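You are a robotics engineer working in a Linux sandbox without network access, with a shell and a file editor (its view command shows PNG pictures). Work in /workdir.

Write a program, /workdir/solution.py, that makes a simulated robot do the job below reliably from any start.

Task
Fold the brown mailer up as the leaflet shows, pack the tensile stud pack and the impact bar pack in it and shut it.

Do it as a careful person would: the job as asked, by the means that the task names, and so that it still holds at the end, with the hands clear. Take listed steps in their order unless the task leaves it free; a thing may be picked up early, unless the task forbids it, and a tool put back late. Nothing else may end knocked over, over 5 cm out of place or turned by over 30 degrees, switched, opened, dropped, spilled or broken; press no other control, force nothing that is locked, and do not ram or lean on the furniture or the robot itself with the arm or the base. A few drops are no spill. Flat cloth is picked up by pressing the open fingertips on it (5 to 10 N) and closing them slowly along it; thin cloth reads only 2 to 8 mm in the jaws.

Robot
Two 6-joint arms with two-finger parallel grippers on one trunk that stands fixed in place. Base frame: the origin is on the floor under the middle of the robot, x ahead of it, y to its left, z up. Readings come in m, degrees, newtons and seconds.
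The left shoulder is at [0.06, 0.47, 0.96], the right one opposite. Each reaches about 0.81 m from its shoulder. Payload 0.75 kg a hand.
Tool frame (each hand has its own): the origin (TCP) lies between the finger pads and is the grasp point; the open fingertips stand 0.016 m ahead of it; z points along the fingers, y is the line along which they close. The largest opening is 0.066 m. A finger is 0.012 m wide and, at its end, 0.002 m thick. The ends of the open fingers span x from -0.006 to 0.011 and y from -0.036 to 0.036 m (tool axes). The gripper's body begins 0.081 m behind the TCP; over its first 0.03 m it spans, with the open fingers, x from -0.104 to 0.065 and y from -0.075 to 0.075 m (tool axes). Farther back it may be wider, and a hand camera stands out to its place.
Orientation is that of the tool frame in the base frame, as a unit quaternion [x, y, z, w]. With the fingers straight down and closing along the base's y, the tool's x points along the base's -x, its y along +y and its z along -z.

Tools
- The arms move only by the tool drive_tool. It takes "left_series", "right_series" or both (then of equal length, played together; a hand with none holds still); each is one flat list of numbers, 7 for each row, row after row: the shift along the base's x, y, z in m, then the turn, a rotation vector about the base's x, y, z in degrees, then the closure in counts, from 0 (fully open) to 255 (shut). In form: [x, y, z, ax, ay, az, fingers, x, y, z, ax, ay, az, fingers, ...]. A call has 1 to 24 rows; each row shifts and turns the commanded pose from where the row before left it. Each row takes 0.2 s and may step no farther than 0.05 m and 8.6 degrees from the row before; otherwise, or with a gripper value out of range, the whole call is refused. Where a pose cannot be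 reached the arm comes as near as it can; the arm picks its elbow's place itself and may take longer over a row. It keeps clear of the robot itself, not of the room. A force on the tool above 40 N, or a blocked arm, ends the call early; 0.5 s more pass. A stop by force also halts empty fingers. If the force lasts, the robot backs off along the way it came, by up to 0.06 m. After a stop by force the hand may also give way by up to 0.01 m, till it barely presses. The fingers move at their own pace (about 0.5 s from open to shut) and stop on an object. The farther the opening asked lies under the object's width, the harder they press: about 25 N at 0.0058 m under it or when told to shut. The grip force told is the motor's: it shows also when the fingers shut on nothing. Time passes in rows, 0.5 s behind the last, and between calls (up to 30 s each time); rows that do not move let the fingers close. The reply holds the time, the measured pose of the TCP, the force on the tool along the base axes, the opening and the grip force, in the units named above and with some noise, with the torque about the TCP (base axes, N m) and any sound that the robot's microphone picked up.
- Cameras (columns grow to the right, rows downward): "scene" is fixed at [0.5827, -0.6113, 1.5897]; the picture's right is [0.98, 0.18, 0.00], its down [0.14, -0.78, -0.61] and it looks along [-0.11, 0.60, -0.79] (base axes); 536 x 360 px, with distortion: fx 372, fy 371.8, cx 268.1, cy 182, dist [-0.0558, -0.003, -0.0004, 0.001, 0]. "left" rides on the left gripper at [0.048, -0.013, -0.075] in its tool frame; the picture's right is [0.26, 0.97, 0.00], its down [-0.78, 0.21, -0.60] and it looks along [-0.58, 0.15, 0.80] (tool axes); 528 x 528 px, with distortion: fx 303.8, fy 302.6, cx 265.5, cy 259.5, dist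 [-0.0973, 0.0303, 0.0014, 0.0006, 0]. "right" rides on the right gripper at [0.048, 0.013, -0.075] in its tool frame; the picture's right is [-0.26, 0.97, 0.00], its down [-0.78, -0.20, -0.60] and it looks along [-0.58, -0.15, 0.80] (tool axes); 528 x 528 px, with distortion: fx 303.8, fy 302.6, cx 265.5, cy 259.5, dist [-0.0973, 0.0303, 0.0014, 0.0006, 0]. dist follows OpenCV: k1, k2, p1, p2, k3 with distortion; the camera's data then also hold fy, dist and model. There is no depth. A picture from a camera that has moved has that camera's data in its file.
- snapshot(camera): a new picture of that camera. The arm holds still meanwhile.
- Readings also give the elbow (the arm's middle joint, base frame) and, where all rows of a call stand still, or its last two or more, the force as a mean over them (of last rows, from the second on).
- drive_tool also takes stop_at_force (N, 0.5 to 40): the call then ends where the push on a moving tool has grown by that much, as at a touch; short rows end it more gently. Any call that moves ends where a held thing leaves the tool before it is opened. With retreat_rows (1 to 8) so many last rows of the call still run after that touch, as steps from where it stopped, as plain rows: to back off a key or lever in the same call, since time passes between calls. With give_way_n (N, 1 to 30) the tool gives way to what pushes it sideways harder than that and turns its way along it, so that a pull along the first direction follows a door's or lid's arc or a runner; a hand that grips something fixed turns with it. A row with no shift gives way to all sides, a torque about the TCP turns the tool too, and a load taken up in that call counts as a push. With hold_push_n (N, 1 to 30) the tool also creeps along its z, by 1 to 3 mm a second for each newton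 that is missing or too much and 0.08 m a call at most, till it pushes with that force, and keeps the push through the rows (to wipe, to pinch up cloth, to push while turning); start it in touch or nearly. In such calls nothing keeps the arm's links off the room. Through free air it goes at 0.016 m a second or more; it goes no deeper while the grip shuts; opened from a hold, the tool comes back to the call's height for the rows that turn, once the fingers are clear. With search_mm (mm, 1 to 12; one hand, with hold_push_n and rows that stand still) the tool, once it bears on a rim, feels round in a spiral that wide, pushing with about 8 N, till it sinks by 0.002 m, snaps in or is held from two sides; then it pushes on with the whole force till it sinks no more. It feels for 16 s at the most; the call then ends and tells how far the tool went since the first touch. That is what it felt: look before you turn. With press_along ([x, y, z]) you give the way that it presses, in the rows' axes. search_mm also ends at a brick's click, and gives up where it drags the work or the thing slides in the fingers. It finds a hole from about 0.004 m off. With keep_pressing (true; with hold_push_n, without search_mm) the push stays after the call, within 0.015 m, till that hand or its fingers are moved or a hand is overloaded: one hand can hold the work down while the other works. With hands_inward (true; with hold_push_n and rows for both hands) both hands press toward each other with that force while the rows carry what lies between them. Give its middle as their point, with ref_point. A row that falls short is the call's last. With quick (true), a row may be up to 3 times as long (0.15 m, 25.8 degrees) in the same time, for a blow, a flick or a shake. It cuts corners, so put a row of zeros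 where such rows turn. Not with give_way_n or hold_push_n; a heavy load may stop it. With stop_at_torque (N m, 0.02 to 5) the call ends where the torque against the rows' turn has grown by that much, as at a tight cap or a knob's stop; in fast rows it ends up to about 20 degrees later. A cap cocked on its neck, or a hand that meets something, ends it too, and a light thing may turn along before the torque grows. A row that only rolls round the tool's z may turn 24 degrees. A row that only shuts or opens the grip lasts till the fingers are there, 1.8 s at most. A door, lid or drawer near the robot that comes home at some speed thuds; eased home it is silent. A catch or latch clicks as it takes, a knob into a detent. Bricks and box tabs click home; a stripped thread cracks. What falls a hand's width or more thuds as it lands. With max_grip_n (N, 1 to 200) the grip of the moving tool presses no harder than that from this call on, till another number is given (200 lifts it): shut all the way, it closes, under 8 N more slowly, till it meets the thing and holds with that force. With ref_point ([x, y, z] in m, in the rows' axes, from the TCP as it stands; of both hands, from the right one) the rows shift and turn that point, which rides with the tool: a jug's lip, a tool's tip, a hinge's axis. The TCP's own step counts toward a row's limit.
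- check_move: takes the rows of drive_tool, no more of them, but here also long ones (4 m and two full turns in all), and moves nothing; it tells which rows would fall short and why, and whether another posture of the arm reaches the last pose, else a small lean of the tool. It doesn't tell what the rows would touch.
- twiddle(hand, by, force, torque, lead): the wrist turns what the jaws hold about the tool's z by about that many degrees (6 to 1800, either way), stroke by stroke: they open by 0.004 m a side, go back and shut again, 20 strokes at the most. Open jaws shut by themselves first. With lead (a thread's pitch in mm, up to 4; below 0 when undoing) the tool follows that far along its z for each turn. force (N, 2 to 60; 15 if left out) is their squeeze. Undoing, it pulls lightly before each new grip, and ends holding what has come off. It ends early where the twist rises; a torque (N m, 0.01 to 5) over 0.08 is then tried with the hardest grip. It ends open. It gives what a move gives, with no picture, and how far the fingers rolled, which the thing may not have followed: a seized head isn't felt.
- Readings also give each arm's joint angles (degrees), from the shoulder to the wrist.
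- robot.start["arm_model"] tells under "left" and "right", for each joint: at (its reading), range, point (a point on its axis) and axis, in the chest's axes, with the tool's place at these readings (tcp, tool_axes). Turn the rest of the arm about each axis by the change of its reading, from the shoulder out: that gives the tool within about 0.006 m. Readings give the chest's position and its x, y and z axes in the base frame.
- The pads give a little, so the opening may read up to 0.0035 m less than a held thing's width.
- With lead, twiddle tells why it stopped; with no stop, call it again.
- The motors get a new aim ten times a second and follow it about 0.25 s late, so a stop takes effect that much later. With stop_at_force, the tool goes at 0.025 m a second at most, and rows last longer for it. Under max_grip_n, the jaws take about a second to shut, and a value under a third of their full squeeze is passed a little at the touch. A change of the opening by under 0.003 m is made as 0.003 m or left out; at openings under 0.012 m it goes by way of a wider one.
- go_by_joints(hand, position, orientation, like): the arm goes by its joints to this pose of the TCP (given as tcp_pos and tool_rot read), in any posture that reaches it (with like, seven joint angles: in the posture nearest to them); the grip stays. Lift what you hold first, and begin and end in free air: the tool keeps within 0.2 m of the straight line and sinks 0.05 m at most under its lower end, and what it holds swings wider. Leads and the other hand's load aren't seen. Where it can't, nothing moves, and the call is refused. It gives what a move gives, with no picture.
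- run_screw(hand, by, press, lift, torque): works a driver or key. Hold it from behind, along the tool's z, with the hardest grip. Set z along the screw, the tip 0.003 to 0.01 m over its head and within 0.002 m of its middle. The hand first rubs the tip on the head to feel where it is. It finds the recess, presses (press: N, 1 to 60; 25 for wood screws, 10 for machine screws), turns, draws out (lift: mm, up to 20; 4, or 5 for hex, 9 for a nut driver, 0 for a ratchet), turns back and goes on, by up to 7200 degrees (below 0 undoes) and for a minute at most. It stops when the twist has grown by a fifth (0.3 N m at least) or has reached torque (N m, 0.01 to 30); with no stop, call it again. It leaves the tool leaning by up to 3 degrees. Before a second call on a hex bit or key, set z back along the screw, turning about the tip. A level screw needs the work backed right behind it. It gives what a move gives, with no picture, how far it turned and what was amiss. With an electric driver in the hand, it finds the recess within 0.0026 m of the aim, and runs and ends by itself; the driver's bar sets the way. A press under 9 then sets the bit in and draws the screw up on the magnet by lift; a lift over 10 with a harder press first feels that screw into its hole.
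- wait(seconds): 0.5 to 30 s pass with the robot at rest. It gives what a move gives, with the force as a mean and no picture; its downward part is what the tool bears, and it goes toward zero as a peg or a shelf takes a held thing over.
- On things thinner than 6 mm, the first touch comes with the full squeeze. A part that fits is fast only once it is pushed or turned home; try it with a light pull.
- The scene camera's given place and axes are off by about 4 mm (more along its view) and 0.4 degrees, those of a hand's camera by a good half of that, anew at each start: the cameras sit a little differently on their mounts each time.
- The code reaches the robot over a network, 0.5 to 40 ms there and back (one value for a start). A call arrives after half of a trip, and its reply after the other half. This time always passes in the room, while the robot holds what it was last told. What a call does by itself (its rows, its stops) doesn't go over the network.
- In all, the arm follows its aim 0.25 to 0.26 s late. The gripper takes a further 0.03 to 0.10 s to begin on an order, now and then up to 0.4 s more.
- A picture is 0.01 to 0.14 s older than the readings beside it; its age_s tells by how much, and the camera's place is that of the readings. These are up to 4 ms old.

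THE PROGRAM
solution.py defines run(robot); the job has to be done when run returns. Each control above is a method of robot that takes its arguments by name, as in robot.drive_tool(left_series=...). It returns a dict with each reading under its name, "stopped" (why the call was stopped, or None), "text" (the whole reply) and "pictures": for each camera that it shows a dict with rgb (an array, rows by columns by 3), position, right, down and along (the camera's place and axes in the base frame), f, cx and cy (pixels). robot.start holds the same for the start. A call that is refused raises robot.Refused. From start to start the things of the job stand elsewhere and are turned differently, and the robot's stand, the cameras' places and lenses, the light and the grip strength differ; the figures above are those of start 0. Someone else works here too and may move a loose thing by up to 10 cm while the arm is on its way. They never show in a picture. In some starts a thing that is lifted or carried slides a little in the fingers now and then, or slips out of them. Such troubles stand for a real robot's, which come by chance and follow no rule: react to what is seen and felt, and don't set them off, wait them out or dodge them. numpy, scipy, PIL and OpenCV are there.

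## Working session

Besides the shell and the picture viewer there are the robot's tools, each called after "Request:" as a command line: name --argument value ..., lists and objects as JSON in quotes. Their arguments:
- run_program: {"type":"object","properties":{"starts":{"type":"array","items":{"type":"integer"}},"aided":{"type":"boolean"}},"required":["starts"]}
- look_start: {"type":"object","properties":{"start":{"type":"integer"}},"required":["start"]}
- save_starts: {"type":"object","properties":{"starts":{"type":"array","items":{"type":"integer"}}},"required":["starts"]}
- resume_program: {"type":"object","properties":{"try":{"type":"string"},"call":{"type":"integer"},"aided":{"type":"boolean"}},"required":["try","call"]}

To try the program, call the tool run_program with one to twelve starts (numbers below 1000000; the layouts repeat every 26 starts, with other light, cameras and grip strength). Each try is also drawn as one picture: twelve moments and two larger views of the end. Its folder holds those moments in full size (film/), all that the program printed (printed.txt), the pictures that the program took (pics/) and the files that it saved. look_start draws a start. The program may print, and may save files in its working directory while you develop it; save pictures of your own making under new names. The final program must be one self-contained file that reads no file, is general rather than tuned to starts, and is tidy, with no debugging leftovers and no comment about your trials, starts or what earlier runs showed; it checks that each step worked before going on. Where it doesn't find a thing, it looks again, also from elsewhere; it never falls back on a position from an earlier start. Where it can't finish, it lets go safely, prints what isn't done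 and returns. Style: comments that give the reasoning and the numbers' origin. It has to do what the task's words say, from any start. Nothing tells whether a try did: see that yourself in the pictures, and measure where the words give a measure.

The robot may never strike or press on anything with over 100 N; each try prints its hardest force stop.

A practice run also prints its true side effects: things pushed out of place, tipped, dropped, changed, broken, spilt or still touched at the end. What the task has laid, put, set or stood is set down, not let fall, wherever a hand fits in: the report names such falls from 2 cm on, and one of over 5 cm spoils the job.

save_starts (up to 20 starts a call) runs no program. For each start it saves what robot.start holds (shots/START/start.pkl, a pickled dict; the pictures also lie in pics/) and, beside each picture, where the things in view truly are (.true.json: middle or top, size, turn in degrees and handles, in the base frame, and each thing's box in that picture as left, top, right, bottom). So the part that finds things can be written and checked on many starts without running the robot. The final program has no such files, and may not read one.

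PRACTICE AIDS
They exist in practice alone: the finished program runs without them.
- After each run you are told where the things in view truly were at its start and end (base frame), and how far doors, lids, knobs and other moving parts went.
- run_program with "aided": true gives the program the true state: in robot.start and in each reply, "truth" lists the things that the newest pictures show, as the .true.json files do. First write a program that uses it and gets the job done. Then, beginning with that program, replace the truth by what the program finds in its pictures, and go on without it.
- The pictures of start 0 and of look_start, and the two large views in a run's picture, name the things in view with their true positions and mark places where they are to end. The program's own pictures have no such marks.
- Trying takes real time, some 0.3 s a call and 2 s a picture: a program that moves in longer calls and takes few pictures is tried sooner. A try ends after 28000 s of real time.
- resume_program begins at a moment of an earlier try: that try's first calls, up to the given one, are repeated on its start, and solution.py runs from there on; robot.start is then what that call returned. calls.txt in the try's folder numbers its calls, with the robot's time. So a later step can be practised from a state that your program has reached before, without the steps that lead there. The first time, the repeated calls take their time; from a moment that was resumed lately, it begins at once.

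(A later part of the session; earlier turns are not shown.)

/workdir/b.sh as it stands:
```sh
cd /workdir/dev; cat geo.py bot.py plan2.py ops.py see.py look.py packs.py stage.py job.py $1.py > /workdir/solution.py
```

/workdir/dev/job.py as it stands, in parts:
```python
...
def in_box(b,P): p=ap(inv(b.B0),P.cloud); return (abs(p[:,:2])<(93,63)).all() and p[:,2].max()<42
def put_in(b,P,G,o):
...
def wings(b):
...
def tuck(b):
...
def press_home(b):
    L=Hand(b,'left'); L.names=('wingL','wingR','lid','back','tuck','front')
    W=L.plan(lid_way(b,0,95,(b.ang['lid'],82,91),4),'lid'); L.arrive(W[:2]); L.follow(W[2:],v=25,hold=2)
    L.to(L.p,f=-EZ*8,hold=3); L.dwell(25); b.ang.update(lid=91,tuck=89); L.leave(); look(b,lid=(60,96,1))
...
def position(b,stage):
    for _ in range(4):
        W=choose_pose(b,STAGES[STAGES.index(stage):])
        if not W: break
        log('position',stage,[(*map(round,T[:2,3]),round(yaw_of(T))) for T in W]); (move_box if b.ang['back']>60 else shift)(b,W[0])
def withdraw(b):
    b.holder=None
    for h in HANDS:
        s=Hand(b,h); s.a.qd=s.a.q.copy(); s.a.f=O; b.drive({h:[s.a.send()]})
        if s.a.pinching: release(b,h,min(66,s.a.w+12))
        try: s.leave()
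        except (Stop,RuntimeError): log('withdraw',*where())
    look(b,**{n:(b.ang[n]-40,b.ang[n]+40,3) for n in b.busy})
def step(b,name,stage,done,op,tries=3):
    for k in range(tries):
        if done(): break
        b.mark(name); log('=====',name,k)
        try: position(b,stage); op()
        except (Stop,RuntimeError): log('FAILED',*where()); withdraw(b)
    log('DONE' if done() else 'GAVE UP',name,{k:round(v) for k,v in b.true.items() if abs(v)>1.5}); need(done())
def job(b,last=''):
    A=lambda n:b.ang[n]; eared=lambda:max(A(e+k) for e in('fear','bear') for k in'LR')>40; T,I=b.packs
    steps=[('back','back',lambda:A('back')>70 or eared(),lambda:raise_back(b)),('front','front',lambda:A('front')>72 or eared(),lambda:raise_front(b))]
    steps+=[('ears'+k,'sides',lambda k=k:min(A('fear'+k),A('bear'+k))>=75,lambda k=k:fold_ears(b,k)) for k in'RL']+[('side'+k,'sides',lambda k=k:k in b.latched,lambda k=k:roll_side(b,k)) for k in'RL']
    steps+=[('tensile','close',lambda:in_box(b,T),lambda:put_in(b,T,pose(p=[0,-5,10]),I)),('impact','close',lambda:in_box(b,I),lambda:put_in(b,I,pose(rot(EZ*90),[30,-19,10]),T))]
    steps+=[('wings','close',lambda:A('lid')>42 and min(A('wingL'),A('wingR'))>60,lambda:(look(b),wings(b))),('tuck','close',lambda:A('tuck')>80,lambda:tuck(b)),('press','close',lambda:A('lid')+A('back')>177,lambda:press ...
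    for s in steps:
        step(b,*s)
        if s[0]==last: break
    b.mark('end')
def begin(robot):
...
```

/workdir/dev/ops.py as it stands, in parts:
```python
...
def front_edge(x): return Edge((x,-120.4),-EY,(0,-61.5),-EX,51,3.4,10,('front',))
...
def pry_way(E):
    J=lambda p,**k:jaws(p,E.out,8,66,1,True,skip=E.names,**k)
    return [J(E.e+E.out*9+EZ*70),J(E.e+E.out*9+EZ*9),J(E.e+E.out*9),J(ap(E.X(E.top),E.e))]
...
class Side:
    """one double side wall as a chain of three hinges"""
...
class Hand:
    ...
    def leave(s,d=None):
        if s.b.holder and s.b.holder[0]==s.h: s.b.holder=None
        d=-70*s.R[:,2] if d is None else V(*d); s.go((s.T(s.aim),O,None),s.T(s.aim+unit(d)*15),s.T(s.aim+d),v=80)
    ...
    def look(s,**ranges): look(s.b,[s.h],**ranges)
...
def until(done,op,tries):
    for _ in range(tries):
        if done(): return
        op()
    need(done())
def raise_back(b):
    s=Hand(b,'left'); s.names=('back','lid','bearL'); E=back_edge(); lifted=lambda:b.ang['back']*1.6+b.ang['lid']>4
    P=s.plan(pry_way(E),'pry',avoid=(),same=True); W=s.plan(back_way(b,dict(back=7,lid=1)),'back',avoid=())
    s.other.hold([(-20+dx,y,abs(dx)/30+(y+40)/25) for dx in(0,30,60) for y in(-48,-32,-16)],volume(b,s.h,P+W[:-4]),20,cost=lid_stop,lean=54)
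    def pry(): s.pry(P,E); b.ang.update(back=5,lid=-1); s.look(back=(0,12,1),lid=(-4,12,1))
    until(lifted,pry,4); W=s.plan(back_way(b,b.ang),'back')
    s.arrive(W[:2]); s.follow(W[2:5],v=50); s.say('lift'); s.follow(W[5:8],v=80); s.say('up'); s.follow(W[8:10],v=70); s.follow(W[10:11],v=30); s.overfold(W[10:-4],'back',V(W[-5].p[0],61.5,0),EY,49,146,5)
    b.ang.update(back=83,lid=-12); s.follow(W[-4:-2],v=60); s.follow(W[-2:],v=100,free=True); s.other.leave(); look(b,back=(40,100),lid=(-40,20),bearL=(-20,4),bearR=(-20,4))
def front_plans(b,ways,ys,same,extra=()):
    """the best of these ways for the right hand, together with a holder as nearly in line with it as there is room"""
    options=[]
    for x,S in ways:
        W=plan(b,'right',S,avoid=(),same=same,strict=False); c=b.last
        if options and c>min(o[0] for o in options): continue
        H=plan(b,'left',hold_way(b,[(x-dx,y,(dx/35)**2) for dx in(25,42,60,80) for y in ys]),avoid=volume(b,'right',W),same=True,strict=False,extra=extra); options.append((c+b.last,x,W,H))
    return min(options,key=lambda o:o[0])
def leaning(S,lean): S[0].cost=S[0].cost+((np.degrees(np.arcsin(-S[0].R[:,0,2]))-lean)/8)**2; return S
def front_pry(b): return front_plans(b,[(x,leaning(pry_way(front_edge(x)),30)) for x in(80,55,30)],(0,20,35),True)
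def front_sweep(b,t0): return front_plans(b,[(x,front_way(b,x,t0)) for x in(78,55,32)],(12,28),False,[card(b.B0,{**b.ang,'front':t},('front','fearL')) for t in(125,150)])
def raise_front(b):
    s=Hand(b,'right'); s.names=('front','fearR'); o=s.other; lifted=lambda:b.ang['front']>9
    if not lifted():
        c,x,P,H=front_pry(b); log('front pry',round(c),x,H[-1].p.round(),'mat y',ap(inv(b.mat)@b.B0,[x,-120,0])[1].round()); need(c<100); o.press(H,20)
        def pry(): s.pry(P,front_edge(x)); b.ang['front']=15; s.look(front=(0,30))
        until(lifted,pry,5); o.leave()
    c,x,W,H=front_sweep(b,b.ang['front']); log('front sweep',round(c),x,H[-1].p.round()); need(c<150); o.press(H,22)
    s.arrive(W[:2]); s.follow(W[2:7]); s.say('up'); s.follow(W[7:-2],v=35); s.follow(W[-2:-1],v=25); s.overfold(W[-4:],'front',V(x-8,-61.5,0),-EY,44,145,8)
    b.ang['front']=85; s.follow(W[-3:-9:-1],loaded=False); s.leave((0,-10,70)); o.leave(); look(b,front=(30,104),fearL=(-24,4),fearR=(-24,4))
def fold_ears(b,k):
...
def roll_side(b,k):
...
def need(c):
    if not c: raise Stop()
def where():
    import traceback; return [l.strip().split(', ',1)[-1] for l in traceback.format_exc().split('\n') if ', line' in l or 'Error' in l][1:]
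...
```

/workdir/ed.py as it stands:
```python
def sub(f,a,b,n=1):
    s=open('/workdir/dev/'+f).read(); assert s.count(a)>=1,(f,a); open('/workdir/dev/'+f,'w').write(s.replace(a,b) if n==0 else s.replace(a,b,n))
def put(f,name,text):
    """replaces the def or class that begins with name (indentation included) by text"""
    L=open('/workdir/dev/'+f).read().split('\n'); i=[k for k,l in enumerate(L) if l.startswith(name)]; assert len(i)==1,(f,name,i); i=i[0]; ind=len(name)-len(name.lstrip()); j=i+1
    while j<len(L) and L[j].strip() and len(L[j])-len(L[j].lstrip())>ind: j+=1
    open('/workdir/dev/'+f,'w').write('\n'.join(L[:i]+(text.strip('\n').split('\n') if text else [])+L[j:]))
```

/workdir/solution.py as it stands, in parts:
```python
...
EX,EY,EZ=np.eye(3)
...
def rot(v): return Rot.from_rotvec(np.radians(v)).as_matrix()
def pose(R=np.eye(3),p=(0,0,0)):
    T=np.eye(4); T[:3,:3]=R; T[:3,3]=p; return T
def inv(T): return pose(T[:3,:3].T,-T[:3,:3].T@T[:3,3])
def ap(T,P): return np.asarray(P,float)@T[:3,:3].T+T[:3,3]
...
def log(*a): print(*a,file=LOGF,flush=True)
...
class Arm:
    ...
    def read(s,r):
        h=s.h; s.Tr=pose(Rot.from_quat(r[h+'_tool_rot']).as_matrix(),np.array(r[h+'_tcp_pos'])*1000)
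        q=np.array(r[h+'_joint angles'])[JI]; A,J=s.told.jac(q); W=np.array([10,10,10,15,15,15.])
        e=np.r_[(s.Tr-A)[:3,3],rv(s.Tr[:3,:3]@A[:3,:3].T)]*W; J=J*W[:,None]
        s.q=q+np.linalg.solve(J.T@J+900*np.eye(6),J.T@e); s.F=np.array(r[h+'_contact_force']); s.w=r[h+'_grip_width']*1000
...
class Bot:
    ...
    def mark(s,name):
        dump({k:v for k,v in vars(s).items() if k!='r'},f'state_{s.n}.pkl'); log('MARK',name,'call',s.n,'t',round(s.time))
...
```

```bash
cd /workdir; cat > /tmp/p.py <<'E'
exec(open('/workdir/ed.py').read())
sub('ops.py',"def front_pry(b): return front_plans(b,[(x,leaning(pry_way(front_edge(x)),30)) for x in(80,55,30)],(0,20,35),True)",
"""def front_pry(b):
    y={x:ap(inv(b.mat)@b.B0,(x,-120,0))[1] for x in(80,55,30)}
    return front_plans(b,[(x,leaning(pry_way(front_edge(x)),30)) for x in y if y[x]<max(-215,min(y.values())+2)],(0,20,35),True)""")
sub('ops.py',"until(lifted,pry,5); o.leave()","until(lifted,pry,3); o.leave()")
put('job.py','def step(',"""def step(b,name,stage,busy,done,op,tries=4):
    for k in range(tries):
        if done(): break
        b.mark(name); log('=====',name,k)
        try: b.busy=(); position(b,stage); b.busy=busy; op()
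        except (Stop,RuntimeError): log('FAILED',*where()); withdraw(b)
    log('DONE' if done() else 'GAVE UP',name,{k:round(v) for k,v in b.true.items() if abs(v)>1.5}); need(done())""")
put('job.py','def job(',"""def job(b,last=''):
    A=lambda n:b.ang[n]; eared=lambda:max(A(e+k) for e in('fear','bear') for k in'LR')>40; T,I=b.packs
    steps=[('back','back',('back','lid'),lambda:A('back')>70 or eared(),lambda:raise_back(b)),('front','front',('front',),lambda:A('front')>72 or eared(),lambda:raise_front(b))]
    steps+=[('ears'+k,'sides',('fear'+k,'bear'+k),lambda k=k:min(A('fear'+k),A('bear'+k))>=75,lambda k=k:fold_ears(b,k)) for k in'RL']+[('side'+k,'sides',Side(k).names,lambda k=k:k in b.latched,lambda k=k:roll_side(b,k)) for k in'RL']
    steps+=[('tensile','close',(),lambda:in_box(b,T),lambda:put_in(b,T,pose(p=[0,-5,10]),I)),('impact','close',(),lambda:in_box(b,I),lambda:put_in(b,I,pose(rot(EZ*90),[30,-19,10]),T))]
    steps+=[('wings','close',('lid','wingL','wingR'),lambda:A('lid')>42 and min(A('wingL'),A('wingR'))>60,lambda:(look(b),wings(b))),('tuck','close',('lid','tuck'),lambda:A('tuck')>80,lambda:tuck(b)),('press','close',('lid',),lambda:A('lid')+A('back')>177,lambda:press_home(b))]
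    for s in steps:
        step(b,*s)
        if s[0]==last: break
    b.mark('end')""")
E
python3 /tmp/p.py; sh b.sh e50; cat dev/e50.py; python3 -m py_compile solution.py
cat > sum.sh <<'E'
# sum.sh N : one line per step for the last N runs
for d in $(ls -d /workdir/runs/* | tail -${1:-1}); do echo "$(basename $d): $(grep -E '^=====' $d/log.txt | awk '{printf "%s ", $2}')| $(grep -E '^(DONE|GAVE)' $d/log.txt | tail -1 | tr -d "',:" | cut -c1-${2:-60})"; grep -E '^(STOP|FAILED)' $d/log.txt | sed 's/File "[^"]*", //g; s/[^ ]*solution.py", //g; s/line [0-9]*, in //g' | cut -c1-150 | sed 's/^/    /'; done
E
```

```text
def main(robot):
    b=begin(robot); job(b)
```

Request:
run_program --starts '[0,2,7,10,12,14,19,25]' --aided true

```text
start 0: the program ran to its end; ended at 603 s after 299 calls; force stops 1, the hardest at 40 N; side effects: none; picture: runs/086_start0/film.png
truly, at the start (base frame, m): brown mailer middle [0.348, 0.115, 0.741], turned -66.0 degrees; tensile stud pack middle [0.628, -0.234, 0.756], turned 173.0 degrees; brown mailer inside top [0.351, 0.117, 0.743], turned -66.0 degrees; impact bar pack middle [0.639, -0.139, 0.756], turned 173.0 degrees; brown mailer front wall middle [0.265, 0.079, 0.741], turned to 0.0 degrees (shut 90.0, open 0.0); brown mailer left outer wall middle [0.296, 0.232, 0.741], turned to 0.0 degrees (shut 90.0, open 0.0); brown mailer back wall middle [0.431, 0.152, 0.741], turned to -0.0 degrees (shut 90.0, open 0.0); brown mailer left front ear middle [0.216, 0.191, 0.741], turned to -0.0 degrees (shut 90.0, open 0.0); brown mailer left wall top middle [0.283, 0.262, 0.741], turned to 0.0 degrees (shut 90.0, open 0.0); brown mailer left back ear middle [0.38, 0.263, 0.741], turned to 0.0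 degrees (shut 90.0, open 0.0); brown mailer right outer wall middle [0.399, -0.002, 0.741], turned to 0.0 degrees (shut 90.0, open 0.0); brown mailer left inner wall middle [0.27, 0.292, 0.741], turned to 0.0 degrees (shut 90.0, open 0.0); brown mailer right front ear middle [0.315, -0.033, 0.741], turned to -0.0 degrees (shut 90.0, open 0.0); brown mailer right back ear middle [0.479, 0.04, 0.741], turned to 0.0 degrees (shut 90.0, open 0.0); brown mailer lid middle [0.513, 0.188, 0.741], turned to -0.0 degrees (shut 90.0, open 0.0); brown mailer right wall top middle [0.413, -0.032, 0.741], turned to 0.0 degrees (shut 90.0, open 0.0)
truly, at the end (base frame, m): brown mailer middle [0.327, 0.101, 0.741], turned -50.0 degrees; tensile stud pack middle [0.628, -0.234, 0.756], turned 173.0 degrees; brown mailer inside top [0.33, 0.104, 0.743], turned -50.0 degrees; impact bar pack middle [0.639, -0.139, 0.756], turned 173.0 degrees; brown mailer tuck flap middle [0.439, 0.196, 0.925], turned to 0.0 degrees (shut 90.0, open 0.0); brown mailer left lid wing middle [0.336, 0.252, 0.852], turned to 1.3 degrees (shut 90.0, open 0.0); brown mailer lid middle [0.406, 0.168, 0.851], turned to -17.5 degrees (shut 90.0, open 0.0); brown mailer right front ear middle [0.338, -0.05, 0.749], turned to 0.0 degrees (shut 90.0, open 0.0); brown mailer right lid wing middle [0.477, 0.086, 0.852], turned to -1.2 degrees (shut 90.0, open 0.0); brown mailer right inner wall middle [0.451, -0.047, 0.742], turned to -0.0 degrees (shut 90.0, open 0.0); brown mailer right wall top middle [0.431, -0.022, 0.742], turned to 0.1 degrees (shut 90.0, open 0.0); brown mailer right outer wall middle [0.409, 0.003, 0.742], turned to 0.0 degrees (shut 90.0, open 0.0); brown mailer left back ear middle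 [0.304, 0.241, 0.768], turned to -10.8 degrees (shut 90.0, open 0.0); brown mailer right back ear middle [0.461, 0.055, 0.768], turned to -10.8 degrees (shut 90.0, open 0.0); brown mailer back wall middle [0.379, 0.145, 0.77], turned to 77.5 degrees (shut 90.0, open 0.0); brown mailer front wall middle [0.258, 0.043, 0.749], turned to 14.4 degrees (shut 90.0, open 0.0)
truly, parts that move: brown mailer front wall turns from 90 (shut) to 0 (open) degrees: 0 at the start, 0 to 32.5 on the way, 14.4 at the end; brown mailer left outer wall turns from 90 (shut) to 0 (open) degrees: 0 at the start, 0 to 0.1 on the way, 0.1 at the end; brown mailer back wall turns from 90 (shut) to 0 (open) degrees: -0 at the start, -0 to 145 on the way, 77.5 at the end; brown mailer left front ear turns from 90 (shut) to 0 (open) degrees: -0 at the start, -0.7 to -0 on the way, -0.7 at the end; brown mailer left wall top turns from 90 (shut) to 0 (open) degrees: 0 at the start, 0 to 0.1 on the way, 0.1 at the end; brown mailer left back ear turns from 90 (shut) to 0 (open) degrees: 0 at the start, -24.4 to 0 on the way, -10.8 at the end; brown mailer right outer wall turns from 90 (shut) to 0 (open) degrees: 0 at the start, 0 to 0 on the way, 0 at the end; brown mailer left inner wall turns from 90 (shut) to 0 (open) degrees: 0 at the start, 0 to 0 on the way, -0 at the end

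start 2: the program ran to its end; ended at 626 s after 302 calls; force stops 1, the hardest at 40 N; side effects: none; picture: runs/086_start2/film.png
truly, at the start (base frame, m): brown mailer middle [0.339, 0.1, 0.741], turned -67.0 degrees; tensile stud pack middle [0.54, -0.181, 0.756], turned 138.0 degrees; brown mailer inside top [0.342, 0.101, 0.743], turned -67.0 degrees; impact bar pack middle [0.604, -0.11, 0.756], turned 138.0 degrees; brown mailer front wall middle [0.255, 0.064, 0.741], turned to 0.0 degrees (shut 90.0, open 0.0); brown mailer left front ear middle [0.209, 0.178, 0.741], turned to -0.0 degrees (shut 90.0, open 0.0); brown mailer left outer wall middle [0.289, 0.218, 0.741], turned to 0.0 degrees (shut 90.0, open 0.0); brown mailer left wall top middle [0.276, 0.248, 0.741], turned to 0.0 degrees (shut 90.0, open 0.0); brown mailer right front ear middle [0.303, -0.048, 0.741], turned to -0.0 degrees (shut 90.0, open 0.0); brown mailer back wall middle [0.423, 0.135, 0.741], turned to -0.0 degrees (shut 90.0, open 0.0); brown mailer right outer wall middle [0.388, -0.019, 0.741], turned to 0.0 degrees (shut 90.0, open 0.0); brown mailer left inner wall middle [0.264, 0.278, 0.741], turned to 0.0 degrees (shut 90.0, open 0.0); brown mailer left back ear middle [0.374, 0.247, 0.741], turned to 0.0 degrees (shut 90.0, open 0.0); brown mailer right wall top middle [0.401, -0.049, 0.741], turned to 0.0 degrees (shut 90.0, open 0.0); brown mailer right back ear middle [0.469, 0.021, 0.741], turned to 0.0 degrees (shut 90.0, open 0.0); brown mailer right inner wall middle [0.413, -0.079, 0.741], turned to 0.0 degrees (shut 90.0, open 0.0)
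truly, at the end (base frame, m): brown mailer middle [0.325, 0.101, 0.741], turned -49.0 degrees; tensile stud pack middle [0.54, -0.181, 0.756], turned 138.0 degrees; brown mailer inside top [0.328, 0.103, 0.743], turned -49.0 degrees; impact bar pack middle [0.604, -0.11, 0.756], turned 138.0 degrees; brown mailer tuck flap middle [0.436, 0.199, 0.925], turned to 0.0 degrees (shut 90.0, open 0.0); brown mailer left lid wing middle [0.332, 0.252, 0.852], turned to 1.3 degrees (shut 90.0, open 0.0); brown mailer lid middle [0.404, 0.17, 0.851], turned to -16.7 degrees (shut 90.0, open 0.0); brown mailer right front ear middle [0.339, -0.05, 0.748], turned to 0.0 degrees (shut 90.0, open 0.0); brown mailer right lid wing middle [0.477, 0.089, 0.852], turned to -1.1 degrees (shut 90.0, open 0.0); brown mailer left back ear middle [0.299, 0.24, 0.768], turned to -10.2 degrees (shut 90.0, open 0.0); brown mailer right outer wall middle [0.409, 0.005, 0.742], turned to 0.1 degrees (shut 90.0, open 0.0); brown mailer right wall top middle [0.431, -0.02, 0.742], turned to 0.1 degrees (shut 90.0, open 0.0); brown mailer back wall middle [0.376, 0.146, 0.77], turned to 76.5 degrees (shut 90.0, open 0.0); brown mailer right inner wall middle [0.453, -0.044, 0.742], turned to -0.0 degrees (shut 90.0, open 0.0); brown mailer front wall middle [0.257, 0.041, 0.748], turned to 13.8 degrees (shut 90.0, open 0.0); brown mailer right back ear middle [0.46, 0.057, 0.768], turned to -10.2 degrees (shut 90.0, open 0.0)
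truly, parts that move: brown mailer front wall turns from 90 (shut) to 0 (open) degrees: 0 at the start, 0 to 32.5 on the way, 13.8 at the end; brown mailer left front ear turns from 90 (shut) to 0 (open) degrees: -0 at the start, -0.1 to -0 on the way, -0.1 at the end; brown mailer left outer wall turns from 90 (shut) to 0 (open) degrees: 0 at the start, 0 to 0.2 on the way, 0.1 at the end; brown mailer left wall top turns from 90 (shut) to 0 (open) degrees: 0 at the start, 0 to 0.1 on the way, 0.1 at the end; brown mailer right front ear turns from 90 (shut) to 0 (open) degrees: -0 at the start, -0 to -0 on the way, 0 at the end; brown mailer back wall turns from 90 (shut) to 0 (open) degrees: -0 at the start, -0 to 145.4 on the way, 76.5 at the end; brown mailer right outer wall turns from 90 (shut) to 0 (open) degrees: 0 at the start, 0 to 0.2 on the way, 0.1 at the end; brown mailer left inner wall turns from 90 (shut) to 0 (open) degrees: 0 at the start, 0 to 0 on the way, -0 at the end

start 7: the program ran to its end; ended at 703 s after 413 calls; force stops 2, the hardest at 40 N; side effects: none; picture: runs/086_start7/film.png
truly, at the start (base frame, m): brown mailer middle [0.298, 0.138, 0.741], turned -23.0 degrees; tensile stud pack middle [0.596, -0.137, 0.756], turned -166.0 degrees; brown mailer inside top [0.299, 0.142, 0.743], turned -23.0 degrees; impact bar pack middle [0.573, -0.044, 0.756], turned -166.0 degrees; brown mailer right front ear middle [0.375, 0.008, 0.741], turned to -0.0 degrees (shut 90.0, open 0.0); brown mailer front wall middle [0.262, 0.054, 0.741], turned to 0.0 degrees (shut 90.0, open 0.0); brown mailer back wall middle [0.333, 0.222, 0.741], turned to -0.0 degrees (shut 90.0, open 0.0); brown mailer right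 outer wall middle [0.416, 0.088, 0.741], turned to 0.0 degrees (shut 90.0, open 0.0); brown mailer right wall top middle [0.446, 0.075, 0.741], turned to 0.0 degrees (shut 90.0, open 0.0); brown mailer right inner wall middle [0.476, 0.063, 0.741], turned to 0.0 degrees (shut 90.0, open 0.0); brown mailer right back ear middle [0.445, 0.173, 0.741], turned to 0.0 degrees (shut 90.0, open 0.0); brown mailer left back ear middle [0.22, 0.268, 0.741], turned to 0.0 degrees (shut 90.0, open 0.0); brown mailer left outer wall middle [0.18, 0.188, 0.741], turned to 0.0 degrees (shut 90.0, open 0.0); brown mailer lid middle [0.368, 0.304, 0.741], turned to -0.0 degrees (shut 90.0, open 0.0); dispatch board middle [0.584, -0.09, 0.744], turned -166.0 degrees; brown mailer left wall top middle [0.15, 0.201, 0.741], turned to 0.0 degrees (shut 90.0, open 0.0)
truly, at the end (base frame, m): brown mailer middle [0.281, 0.109, 0.741], turned -35.0 degrees; tensile stud pack middle [0.596, -0.137, 0.756], turned -166.0 degrees; brown mailer inside top [0.283, 0.112, 0.743], turned -35.0 degrees; impact bar pack middle [0.573, -0.044, 0.756], turned -166.0 degrees; brown mailer tuck flap middle [0.364, 0.226, 0.926], turned to -0.1 degrees (shut 90.0, open 0.0); brown mailer left lid wing middle [0.251, 0.255, 0.853], turned to 0.5 degrees (shut 90.0, open 0.0); brown mailer right front ear middle [0.329, -0.035, 0.742], turned to 0.3 degrees (shut 90.0, open 0.0); brown mailer right inner wall middle [0.439, -0.003, 0.742], turned to -0.0 degrees (shut 90.0, open 0.0); brown mailer lid middle [0.34, 0.191, 0.852], turned to -19.9 degrees (shut 90.0, open 0.0); brown mailer right wall top middle [0.412, 0.016, 0.742], turned to 0.2 degrees (shut 90.0, open 0.0); brown mailer right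 outer wall middle [0.385, 0.035, 0.742], turned to 0.1 degrees (shut 90.0, open 0.0); dispatch board middle [0.584, -0.09, 0.744], turned -166.0 degrees; brown mailer right back ear middle [0.422, 0.098, 0.768], turned to -13.1 degrees (shut 90.0, open 0.0); brown mailer right lid wing middle [0.429, 0.129, 0.853], turned to -1.3 degrees (shut 90.0, open 0.0); brown mailer left back ear middle [0.224, 0.239, 0.768], turned to -13.1 degrees (shut 90.0, open 0.0); brown mailer front wall middle [0.229, 0.035, 0.742], turned to 1.2 degrees (shut 90.0, open 0.0)
truly, parts that move: brown mailer right front ear turns from 90 (shut) to 0 (open) degrees: -0 at the start, -0 to 0.3 on the way, 0.3 at the end; brown mailer front wall turns from 90 (shut) to 0 (open) degrees: 0 at the start, 0 to 1.2 on the way, 1.2 at the end; brown mailer back wall turns from 90 (shut) to 0 (open) degrees: -0 at the start, -0 to 146.5 on the way, 80.4 at the end; brown mailer right outer wall turns from 90 (shut) to 0 (open) degrees: 0 at the start, 0 to 0.3 on the way, 0.1 at the end; brown mailer right wall top turns from 90 (shut) to 0 (open) degrees: 0 at the start, 0 to 0.2 on the way, 0.2 at the end; brown mailer right inner wall turns from 90 (shut) to 0 (open) degrees: 0 at the start, 0 to 0 on the way, -0 at the end; brown mailer right back ear turns from 90 (shut) to 0 (open) degrees: 0 at the start, -27.9 to 0 on the way, -13.1 at the end; brown mailer left back ear turns from 90 (shut) to 0 (open) degrees: 0 at the start, -27.9 to 0 on the way, -13.1 at the end

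start 10: the program ran to its end; ended at 1250 s after 665 calls; force stops 2, the hardest at 40 N; side effects: none; picture: runs/086_start10/film.png
truly, at the start (base frame, m): brown mailer middle [0.34, 0.02, 0.741], turned -8.0 degrees; tensile stud pack middle [0.594, -0.153, 0.756], turned 65.0 degrees; brown mailer inside top [0.34, 0.024, 0.743], turned -8.0 degrees; impact bar pack middle [0.681, -0.193, 0.756], turned 65.0 degrees; brown mailer front wall middle [0.327, -0.07, 0.741], turned to 0.0 degrees (shut 90.0, open 0.0); brown mailer right front ear middle [0.449, -0.085, 0.741], turned to -0.0 degrees (shut 90.0, open 0.0); brown mailer left back ear middle [0.23, 0.126, 0.741], turned to 0.0 degrees (shut 90.0, open 0.0); brown mailer left outer wall middle [0.213, 0.038, 0.741], turned to 0.0 degrees (shut 90.0, open 0.0); brown mailer back wall middle [0.352, 0.111, 0.741], turned to -0.0 degrees (shut 90.0, open 0.0); brown mailer left wall top middle [0.18, 0.042, 0.741], turned to 0.0 degrees (shut 90.0, open 0.0); brown mailer left front ear middle [0.206, -0.052, 0.741], turned to -0.0 degrees (shut 90.0, open 0.0); brown mailer right outer wall middle [0.466, 0.003, 0.741], turned to 0.0 degrees (shut 90.0, open 0.0); brown mailer left lid wing middle [0.256, 0.215, 0.741], turned to 0.0 degrees (shut 90.0, open 0.0); brown mailer left inner wall middle [0.148, 0.046, 0.741], turned to 0.0 degrees (shut 90.0, open 0.0); brown mailer right wall top middle [0.499, -0.001, 0.741], turned to 0.0 degrees (shut 90.0, open 0.0); brown mailer lid middle [0.364, 0.199, 0.741], turned to -0.0 degrees (shut 90.0, open 0.0)
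truly, at the end (base frame, m): brown mailer middle [0.377, 0.074, 0.741], turned -85.0 degrees; tensile stud pack middle [0.594, -0.153, 0.756], turned 65.0 degrees; brown mailer inside top [0.381, 0.075, 0.743], turned -85.0 degrees; impact bar pack middle [0.681, -0.193, 0.756], turned 65.0 degrees; brown mailer left lid wing middle [0.461, 0.191, 0.856], turned to 1.1 degrees (shut 90.0, open 0.0); brown mailer right lid wing middle [0.48, -0.026, 0.856], turned to -0.0 degrees (shut 90.0, open 0.0); brown mailer right inner wall middle [0.388, -0.044, 0.807], turned to 57.9 degrees (shut 90.0, open 0.0); brown mailer right wall top middle [0.39, -0.067, 0.786], turned to 41.2 degrees (shut 90.0, open 0.0); brown mailer tuck flap middle [0.507, 0.086, 0.932], turned to -0.1 degrees (shut 90.0, open 0.0); brown mailer left back ear middle [0.406, 0.171, 0.772], turned to 91.6 degrees (shut 90.0, open 0.0); brown mailer left front ear middle [0.333, 0.164, 0.771], turned to 92.7 degrees (shut 90.0, open 0.0); brown mailer lid middle [0.47, 0.083, 0.854], turned to -19.5 degrees (shut 90.0, open 0.0); brown mailer right front ear middle [0.35, -0.024, 0.771], turned to 88.0 degrees (shut 90.0, open 0.0); brown mailer right outer wall middle [0.388, -0.045, 0.762], turned to 43.6 degrees (shut 90.0, open 0.0); brown mailer left inner wall middle [0.36, 0.267, 0.742], turned to 0.2 degrees (shut 90.0, open 0.0); brown mailer left wall top middle [0.363, 0.235, 0.742], turned to 0.2 degrees (shut 90.0, open 0.0)
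truly, parts that move: brown mailer front wall turns from 90 (shut) to 0 (open) degrees: 0 at the start, 0 to 144.8 on the way, 86.3 at the end; brown mailer right front ear turns from 90 (shut) to 0 (open) degrees: -0 at the start, -23.6 to 150.9 on the way, 88 at the end; brown mailer left back ear turns from 90 (shut) to 0 (open) degrees: 0 at the start, -28.2 to 153.1 on the way, 91.6 at the end; brown mailer left outer wall turns from 90 (shut) to 0 (open) degrees: 0 at the start, 0 to 2.7 on the way, 0.1 at the end; brown mailer back wall turns from 90 (shut) to 0 (open) degrees: -0 at the start, -0 to 147 on the way, 84.1 at the end; brown mailer left wall top turns from 90 (shut) to 0 (open) degrees: 0 at the start, 0 to 1.8 on the way, 0.2 at the end; brown mailer left front ear turns from 90 (shut) to 0 (open) degrees: -0 at the start, -23.6 to 156.7 on the way, 92.7 at the end; brown mailer right outer wall turns from 90 (shut) to 0 (open) degrees: 0 at the start, -1.1 to 90.4 on the way, 43.6 at the end

start 12: the program ran to its end; ended at 456 s after 209 calls; force stops 0; side effects: none; picture: runs/086_start12/film.png
truly, at the start (base frame, m): brown mailer middle [0.276, 0.062, 0.741], turned -38.0 degrees; tensile stud pack middle [0.641, -0.17, 0.756], turned -107.0 degrees; brown mailer inside top [0.279, 0.066, 0.743], turned -38.0 degrees; impact bar pack middle [0.549, -0.141, 0.756], turned -107.0 degrees; brown mailer back wall middle [0.332, 0.135, 0.741], turned to -0.0 degrees (shut 90.0, open 0.0); brown mailer lid middle [0.386, 0.205, 0.741], turned to -0.0 degrees (shut 90.0, open 0.0); brown mailer left back ear middle [0.234, 0.208, 0.741], turned to 0.0 degrees (shut 90.0, open 0.0); brown mailer right back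 ear middle [0.428, 0.059, 0.741], turned to 0.0 degrees (shut 90.0, open 0.0); brown mailer left lid wing middle [0.301, 0.273, 0.741], turned to 0.0 degrees (shut 90.0, open 0.0); brown mailer left outer wall middle [0.175, 0.141, 0.741], turned to 0.0 degrees (shut 90.0, open 0.0); brown mailer right lid wing middle [0.473, 0.14, 0.741], turned to 0.0 degrees (shut 90.0, open 0.0); brown mailer right outer wall middle [0.377, -0.016, 0.741], turned to 0.0 degrees (shut 90.0, open 0.0); brown mailer tuck flap middle [0.439, 0.273, 0.741], turned to -0.0 degrees (shut 90.0, open 0.0); brown mailer front wall middle [0.221, -0.009, 0.741], turned to 0.0 degrees (shut 90.0, open 0.0); brown mailer right wall top middle [0.403, -0.036, 0.741], turned to 0.0 degrees (shut 90.0, open 0.0); brown mailer right inner wall middle [0.429, -0.056, 0.741], turned to 0.0 degrees (shut 90.0, open 0.0)
truly, at the end (base frame, m): brown mailer middle [0.279, 0.063, 0.741], turned -39.0 degrees; tensile stud pack middle [0.641, -0.17, 0.756], turned -107.0 degrees; brown mailer inside top [0.281, 0.066, 0.743], turned -39.0 degrees; impact bar pack middle [0.549, -0.141, 0.756], turned -107.0 degrees; brown mailer tuck flap middle [0.431, 0.253, 0.822], turned to -0.0 degrees (shut 90.0, open 0.0); brown mailer left lid wing middle [0.301, 0.265, 0.777], turned to 0.9 degrees (shut 90.0, open 0.0); brown mailer right inner wall middle [0.43, -0.057, 0.742], turned to -0.0 degrees (shut 90.0, open 0.0); brown mailer right wall top middle [0.405, -0.037, 0.742], turned to -0.0 degrees (shut 90.0, open 0.0); brown mailer right front ear middle [0.318, -0.083, 0.742], turned to 0.0 degrees (shut 90.0, open 0.0); brown mailer right outer wall middle [0.379, -0.017, 0.742], turned to 0.5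 degrees (shut 90.0, open 0.0); brown mailer lid middle [0.386, 0.197, 0.776], turned to 30.5 degrees (shut 90.0, open 0.0); brown mailer left back ear middle [0.239, 0.21, 0.742], turned to -0.0 degrees (shut 90.0, open 0.0); brown mailer right back ear middle [0.43, 0.057, 0.742], turned to -0.0 degrees (shut 90.0, open 0.0); dispatch board middle [0.595, -0.156, 0.744], turned -107.0 degrees; brown mailer back wall middle [0.336, 0.134, 0.743], turned to 2.0 degrees (shut 90.0, open 0.0); brown mailer front wall middle [0.222, -0.008, 0.742], turned to 1.3 degrees (shut 90.0, open 0.0)
truly, parts that move: brown mailer back wall turns from 90 (shut) to 0 (open) degrees: -0 at the start, -0 to 14.8 on the way, 2 at the end; brown mailer lid turns from 90 (shut) to 0 (open) degrees: -0 at the start, -0 to 58 on the way, 30.5 at the end; brown mailer left back ear turns from 90 (shut) to 0 (open) degrees: 0 at the start, 0 to 0 on the way, -0 at the end; brown mailer right back ear turns from 90 (shut) to 0 (open) degrees: 0 at the start, 0 to 0 on the way, -0 at the end; brown mailer left lid wing turns from 90 (shut) to 0 (open) degrees: 0 at the start, -0.1 to 9.2 on the way, 0.9 at the end; brown mailer left outer wall turns from 90 (shut) to 0 (open) degrees: 0 at the start, 0 to 0.7 on the way, 0.5 at the end; brown mailer right lid wing turns from 90 (shut) to 0 (open) degrees: 0 at the start, 0 to 0 on the way, 0 at the end; brown mailer right outer wall turns from 90 (shut) to 0 (open) degrees: 0 at the start, 0 to 0.8 on the way, 0.5 at the end

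start 14: the program ran to its end; ended at 965 s after 530 calls; force stops 1, the hardest at 40 N; side effects: none; picture: runs/086_start14/film.png
truly, at the start (base frame, m): brown mailer middle [0.352, 0.089, 0.741], turned -40.0 degrees; tensile stud pack middle [0.612, -0.082, 0.756], turned 30.0 degrees; brown mailer inside top [0.355, 0.092, 0.743], turned -40.0 degrees; impact bar pack middle [0.661, -0.165, 0.756], turned 30.0 degrees; brown mailer left outer wall middle [0.254, 0.171, 0.741], turned to 0.0 degrees (shut 90.0, open 0.0); brown mailer left back ear middle [0.315, 0.236, 0.741], turned to 0.0 degrees (shut 90.0, open 0.0); brown mailer left wall top middle [0.228, 0.192, 0.741], turned to 0.0 degrees (shut 90.0, open 0.0); brown mailer back wall middle [0.41, 0.159, 0.741], turned to -0.0 degrees (shut 90.0, open 0.0); brown mailer left inner wall middle [0.203, 0.212, 0.741], turned to 0.0 degrees (shut 90.0, open 0.0); brown mailer left front ear middle [0.201, 0.098, 0.741], turned to -0.0 degrees (shut 90.0, open 0.0); brown mailer left lid wing middle [0.384, 0.298, 0.741], turned to 0.0 degrees (shut 90.0, open 0.0); brown mailer front wall middle [0.294, 0.019, 0.741], turned to 0.0 degrees (shut 90.0, open 0.0); brown mailer lid middle [0.467, 0.228, 0.741], turned to -0.0 degrees (shut 90.0, open 0.0); brown mailer right back ear middle [0.503, 0.08, 0.741], turned to 0.0 degrees (shut 90.0, open 0.0); brown mailer right outer wall middle [0.451, 0.007, 0.741], turned to 0.0 degrees (shut 90.0, open 0.0); brown mailer tuck flap middle [0.522, 0.294, 0.741], turned to -0.0 degrees (shut 90.0, open 0.0)
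truly, at the end (base frame, m): brown mailer middle [0.359, 0.091, 0.741], turned -35.0 degrees; tensile stud pack middle [0.612, -0.082, 0.756], turned 30.0 degrees; brown mailer inside top [0.361, 0.094, 0.743], turned -35.0 degrees; impact bar pack middle [0.661, -0.165, 0.756], turned 30.0 degrees; brown mailer tuck flap middle [0.437, 0.204, 0.93], turned to -1.0 degrees (shut 90.0, open 0.0); brown mailer right front ear middle [0.413, -0.045, 0.762], turned to -0.0 degrees (shut 90.0, open 0.0); brown mailer lid middle [0.414, 0.171, 0.853], turned to -17.7 degrees (shut 90.0, open 0.0); brown mailer left lid wing middle [0.325, 0.233, 0.855], turned to 1.2 degrees (shut 90.0, open 0.0); brown mailer front wall middle [0.312, 0.023, 0.762], turned to 45.5 degrees (shut 90.0, open 0.0); brown mailer right wall top middle [0.491, -0.001, 0.742], turned to 0.6 degrees (shut 90.0, open 0.0); brown mailer right outer wall middle [0.464, 0.018, 0.742], turned to 0.0 degrees (shut 90.0, open 0.0); brown mailer right inner wall middle [0.518, -0.019, 0.742], turned to 0.4 degrees (shut 90.0, open 0.0); brown mailer right lid wing middle [0.504, 0.11, 0.854], turned to -0.0 degrees (shut 90.0, open 0.0); brown mailer right back ear middle [0.499, 0.08, 0.769], turned to -10.3 degrees (shut 90.0, open 0.0); brown mailer back wall middle [0.396, 0.145, 0.771], turned to 80.9 degrees (shut 90.0, open 0.0); brown mailer left back ear middle [0.299, 0.218, 0.769], turned to -10.3 degrees (shut 90.0, open 0.0)
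truly, parts that move: brown mailer left outer wall turns from 90 (shut) to 0 (open) degrees: 0 at the start, -0.2 to 0.4 on the way, 0.1 at the end; brown mailer left back ear turns from 90 (shut) to 0 (open) degrees: 0 at the start, -27.8 to 0 on the way, -10.3 at the end; brown mailer left wall top turns from 90 (shut) to 0 (open) degrees: 0 at the start, 0 to 2.2 on the way, 0.6 at the end; brown mailer back wall turns from 90 (shut) to 0 (open) degrees: -0 at the start, -0 to 146.2 on the way, 80.9 at the end; brown mailer left inner wall turns from 90 (shut) to 0 (open) degrees: 0 at the start, 0 to 2.7 on the way, 0.7 at the end; brown mailer left front ear turns from 90 (shut) to 0 (open) degrees: -0 at the start, -8.7 to 3.3 on the way, -1.5 at the end; brown mailer left lid wing turns from 90 (shut) to 0 (open) degrees: 0 at the start, 0 to 8.4 on the way, 1.2 at the end; brown mailer front wall turns from 90 (shut) to 0 (open) degrees: 0 at the start, 0 to 113.4 on the way, 45.5 at the end

start 19: the program ran to its end; ended at 634 s after 360 calls; force stops 4, the hardest at 40 N; side effects: none; picture: runs/086_start19/film.png
truly, at the start (base frame, m): brown mailer middle [0.299, 0.062, 0.741], turned -43.0 degrees; tensile stud pack middle [0.626, -0.254, 0.756], turned -167.0 degrees; brown mailer inside top [0.302, 0.065, 0.743], turned -43.0 degrees; impact bar pack middle [0.604, -0.16, 0.756], turned -167.0 degrees; brown mailer back wall middle [0.361, 0.129, 0.741], turned to -0.0 degrees (shut 90.0, open 0.0); brown mailer right back ear middle [0.45, 0.045, 0.741], turned to 0.0 degrees (shut 90.0, open 0.0); brown mailer right outer wall middle [0.393, -0.025, 0.741], turned to 0.0 degrees (shut 90.0, open 0.0); brown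 mailer lid middle [0.422, 0.194, 0.741], turned to -0.0 degrees (shut 90.0, open 0.0); brown mailer front wall middle [0.238, -0.005, 0.741], turned to 0.0 degrees (shut 90.0, open 0.0); brown mailer left back ear middle [0.271, 0.211, 0.741], turned to 0.0 degrees (shut 90.0, open 0.0); brown mailer left outer wall middle [0.206, 0.149, 0.741], turned to 0.0 degrees (shut 90.0, open 0.0); brown mailer right wall top middle [0.417, -0.047, 0.741], turned to 0.0 degrees (shut 90.0, open 0.0); brown mailer right lid wing middle [0.503, 0.121, 0.741], turned to 0.0 degrees (shut 90.0, open 0.0); brown mailer right front ear middle [0.328, -0.087, 0.741], turned to -0.0 degrees (shut 90.0, open 0.0); brown mailer left wall top middle [0.182, 0.171, 0.741], turned to 0.0 degrees (shut 90.0, open 0.0); brown mailer right inner wall middle [0.441, -0.069, 0.741], turned to 0.0 degrees (shut 90.0, open 0.0)
truly, at the end (base frame, m): brown mailer middle [0.291, 0.079, 0.741], turned -36.0 degrees; tensile stud pack middle [0.626, -0.254, 0.756], turned -167.0 degrees; brown mailer inside top [0.293, 0.083, 0.743], turned -36.0 degrees; impact bar pack middle [0.604, -0.16, 0.756], turned -167.0 degrees; brown mailer tuck flap middle [0.383, 0.207, 0.92], turned to -0.3 degrees (shut 90.0, open 0.0); brown mailer left lid wing middle [0.267, 0.232, 0.85], turned to 1.3 degrees (shut 90.0, open 0.0); brown mailer lid middle [0.355, 0.168, 0.849], turned to -19.6 degrees (shut 90.0, open 0.0); brown mailer right front ear middle [0.338, -0.064, 0.749], turned to -0.0 degrees (shut 90.0, open 0.0); brown mailer right lid wing middle [0.444, 0.105, 0.849], turned to -1.2 degrees (shut 90.0, open 0.0); brown mailer left back ear middle [0.235, 0.21, 0.768], turned to -11.4 degrees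 (shut 90.0, open 0.0); brown mailer front wall middle [0.238, 0.006, 0.749], turned to 14.9 degrees (shut 90.0, open 0.0); brown mailer back wall middle [0.331, 0.135, 0.77], turned to 75.8 degrees (shut 90.0, open 0.0); brown mailer right wall top middle [0.421, -0.015, 0.742], turned to -0.0 degrees (shut 90.0, open 0.0); brown mailer right outer wall middle [0.395, 0.004, 0.742], turned to 0.1 degrees (shut 90.0, open 0.0); brown mailer right inner wall middle [0.448, -0.034, 0.742], turned to -0.0 degrees (shut 90.0, open 0.0); brown mailer right back ear middle [0.433, 0.068, 0.768], turned to -11.4 degrees (shut 90.0, open 0.0)
truly, parts that move: brown mailer back wall turns from 90 (shut) to 0 (open) degrees: -0 at the start, -0 to 145.8 on the way, 75.8 at the end; brown mailer right back ear turns from 90 (shut) to 0 (open) degrees: 0 at the start, -25.8 to 0 on the way, -11.4 at the end; brown mailer right outer wall turns from 90 (shut) to 0 (open) degrees: 0 at the start, 0 to 0.6 on the way, 0.1 at the end; brown mailer lid turns from 90 (shut) to 0 (open) degrees: -0 at the start, -41.3 to 18.8 on the way, -19.6 at the end; brown mailer front wall turns from 90 (shut) to 0 (open) degrees: 0 at the start, 0 to 30.2 on the way, 14.9 at the end; brown mailer left back ear turns from 90 (shut) to 0 (open) degrees: 0 at the start, -25.8 to 0 on the way, -11.4 at the end; brown mailer left outer wall turns from 90 (shut) to 0 (open) degrees: 0 at the start, 0 to 0.4 on the way, 0.1 at the end; brown mailer right wall top turns from 90 (shut) to 0 (open) degrees: 0 at the start, 0 to 0 on the way, -0 at the end

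start 25: the program ran to its end; ended at 1889 s after 941 calls; force stops 0; side effects: none; picture: runs/086_start25/film.png
truly, at the start (base frame, m): brown mailer middle [0.38, 0.102, 0.741], turned -56.0 degrees; tensile stud pack middle [0.572, -0.138, 0.756], turned 135.0 degrees; brown mailer inside top [0.383, 0.104, 0.743], turned -56.0 degrees; impact bar pack middle [0.64, -0.07, 0.756], turned 135.0 degrees; brown mailer left front ear middle [0.237, 0.154, 0.741], turned to -0.0 degrees (shut 90.0, open 0.0); brown mailer front wall middle [0.304, 0.051, 0.741], turned to 0.0 degrees (shut 90.0, open 0.0); brown mailer left outer wall middle [0.309, 0.208, 0.741], turned to 0.0 degrees (shut 90.0, open 0.0); brown mailer left wall top middle [0.29, 0.236, 0.741], turned to 0.0 degrees (shut 90.0, open 0.0); brown mailer left inner wall middle [0.272, 0.262, 0.741], turned to 0.0 degrees (shut 90.0, open 0.0); brown mailer left back ear middle [0.386, 0.254, 0.741], turned to 0.0 degrees (shut 90.0, open 0.0); brown mailer right front ear middle [0.373, -0.05, 0.741], turned to -0.0 degrees (shut 90.0, open 0.0); brown mailer back wall middle [0.456, 0.153, 0.741], turned to -0.0 degrees (shut 90.0, open 0.0); brown mailer right outer wall middle [0.451, -0.004, 0.741], turned to 0.0 degrees (shut 90.0, open 0.0); brown mailer right wall top middle [0.469, -0.032, 0.741], turned to 0.0 degrees (shut 90.0, open 0.0); brown mailer right back ear middle [0.522, 0.051, 0.741], turned to 0.0 degrees (shut 90.0, open 0.0); brown mailer left lid wing middle [0.47, 0.294, 0.741], turned to 0.0 degrees (shut 90.0, open 0.0)
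truly, at the end (base frame, m): brown mailer middle [0.378, 0.051, 0.741], turned -85.0 degrees; tensile stud pack middle [0.41, 0.059, 0.751], turned 97.0 degrees; brown mailer inside top [0.382, 0.052, 0.743], turned -85.0 degrees; impact bar pack middle [0.64, -0.07, 0.756], turned 135.0 degrees; dispatch board middle [0.606, -0.104, 0.744], turned 135.0 degrees; brown mailer right lid wing middle [0.471, -0.05, 0.857], turned to -0.0 degrees (shut 90.0, open 0.0); brown mailer right back ear middle [0.42, -0.041, 0.77], turned to 89.5 degrees (shut 90.0, open 0.0); brown mailer right wall top middle [0.385, -0.044, 0.801], turned to 80.5 degrees (shut 90.0, open 0.0); brown mailer right outer wall middle [0.386, -0.047, 0.771], turned to 89.6 degrees (shut 90.0, open 0.0); brown mailer right inner wall middle [0.385, -0.04, 0.773], turned to 98.7 degrees (shut 90.0, open 0.0); brown mailer left lid wing middle [0.453, 0.167, 0.857], turned to 1.2 degrees (shut 90.0, open 0.0); brown mailer right front ear middle [0.351, -0.046, 0.77], turned to 89.5 degrees (shut 90.0, open 0.0); brown mailer left wall top middle [0.37, 0.146, 0.801], turned to 80.9 degrees (shut 90.0, open 0.0); brown mailer lid middle [0.462, 0.058, 0.856], turned to -21.2 degrees (shut 90.0, open 0.0); brown mailer tuck flap middle [0.494, 0.061, 0.936], turned to 0.2 degrees (shut 90.0, open 0.0); brown mailer back wall middle [0.439, 0.056, 0.771], turned to 89.2 degrees (shut 90.0, open 0.0)
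truly, parts that move: brown mailer left front ear turns from 90 (shut) to 0 (open) degrees: -0 at the start, -15.6 to 156.5 on the way, 89.5 at the end; brown mailer front wall turns from 90 (shut) to 0 (open) degrees: 0 at the start, 0 to 142.2 on the way, 89.3 at the end; brown mailer left outer wall turns from 90 (shut) to 0 (open) degrees: 0 at the start, 0 to 90.5 on the way, 89.6 at the end; brown mailer left wall top turns from 90 (shut) to 0 (open) degrees: 0 at the start, 0 to 98.2 on the way, 80.9 at the end; brown mailer left inner wall turns from 90 (shut) to 0 (open) degrees: 0 at the start, -0.1 to 107.2 on the way, 98.3 at the end; brown mailer left back ear turns from 90 (shut) to 0 (open) degrees: 0 at the start, -38.1 to 152.6 on the way, 89.5 at the end; brown mailer right front ear turns from 90 (shut) to 0 (open) degrees: -0 at the start, -15.6 to 146.5 on the way, 89.5 at the end; brown mailer back wall turns from 90 (shut) to 0 (open) degrees: -0 at the start, -0 to 149.1 on the way, 89.2 at the end
```

```bash
cd /workdir; sh sum.sh 8
```

```text
086_start0: back front front front front | GAVE UP front {front 14 back 78 bearL -11 bearR -11 lid -18}
    STOP 189 stopped in row 3 (right hand): the force on the tool passed its limit at 40 N (the readings are from after the stop); the commanded pose is n
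    FAILED <lambda> raise_front follow go go drive
    STOPPED main job step need
086_start10: back front front front earsR earsR earsL sideR sideR sideR sideR | GAVE UP sideR {front 86 fearR 88 bearL 92 back 84 fearL 93 o
    STOP 205 stopped in row 7 (right hand): the force on the tool passed its limit at 40 N (the readings are from after the stop); the commanded pose is n
    FAILED <lambda> raise_front follow go go drive
    STOP 209 stopped in row 6 (right hand): the held thing left the tool; the commanded pose is now the measured one
    STOP 591 stopped in row 11 (right hand): the force on the tool passed its limit at 40 N (the readings are from after the stop); the commanded pose is 
    FAILED <lambda> roll_side follow go go drive
    STOPPED main job step need
086_start12: back back back back | GAVE UP back {back 2 lid 30}
    STOPPED main job step need
086_start14: back front front front front | GAVE UP front {bearL -10 back 81 front 46 lid -18 bearR -10}
    STOP 218 stopped in row 5 (right hand): the force on the tool passed its limit at 40 N (the readings are from after the stop); the commanded pose is n
    FAILED <lambda> raise_front follow go go drive
    STOP 222 stopped in row 5 (right hand): the held thing left the tool; the commanded pose is now the measured one
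    STOP 265 stopped in row 8 (right hand): the held thing left the tool; the commanded pose is now the measured one
    STOPPED main job step need
086_start19: back front front front front | GAVE UP front {back 76 bearR -11 lid -20 front 15 bearL -11}
    STOP 185 stopped in row 11 (right hand): the force on the tool passed its limit at 40 N (the readings are from after the stop); the commanded pose is 
    FAILED <lambda> raise_front follow go go drive
    STOP 256 stopped in row 10 (left hand): the force on the tool passed its limit at 40 N (the readings are from after the stop); the commanded pose is n
    FAILED <lambda> raise_front follow go go drive
    STOP 301 stopped in row 10 (right hand): the force on the tool passed its limit at 40 N (the readings are from after the stop); the commanded pose is 
    FAILED <lambda> raise_front follow go go drive
    STOP 350 stopped in row 10 (right hand): the force on the tool passed its limit at 40 N (the readings are from after the stop); the commanded pose is 
    FAILED <lambda> raise_front follow go go drive
    STOPPED main job step need
086_start2: back front front front front | GAVE UP front {front 14 back 76 bearL -10 bearR -10 lid -17}
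    STOP 190 stopped in row 4 (right hand): the force on the tool passed its limit at 40 N (the readings are from after the stop); the commanded pose is n
    FAILED <lambda> raise_front follow go go drive
    STOPPED main job step need
086_start25: back front front front front earsR earsL sideR sideL tensile impact impact impact impact | GAVE UP impact {fearL 90 front 89 outerL 90 topL 81 innerL 9
    STOPPED main job step need
086_start7: back front front front front | GAVE UP front {back 80 bearR -13 bearL -13 lid -20}
    STOP 231 stopped in row 5 (right hand): the force on the tool passed its limit at 40 N (the readings are from after the stop); the commanded pose is n
    FAILED <lambda> raise_front until pry pry to go go drive
    STOP 271 stopped in row 5 (right hand): the force on the tool passed its limit at 40 N (the readings are from after the stop); the commanded pose is n
    FAILED <lambda> raise_front until pry pry to go go drive
    FAILED <lambda> raise_front until need
    FAILED <lambda> raise_front until need
    STOPPED main job step need
```

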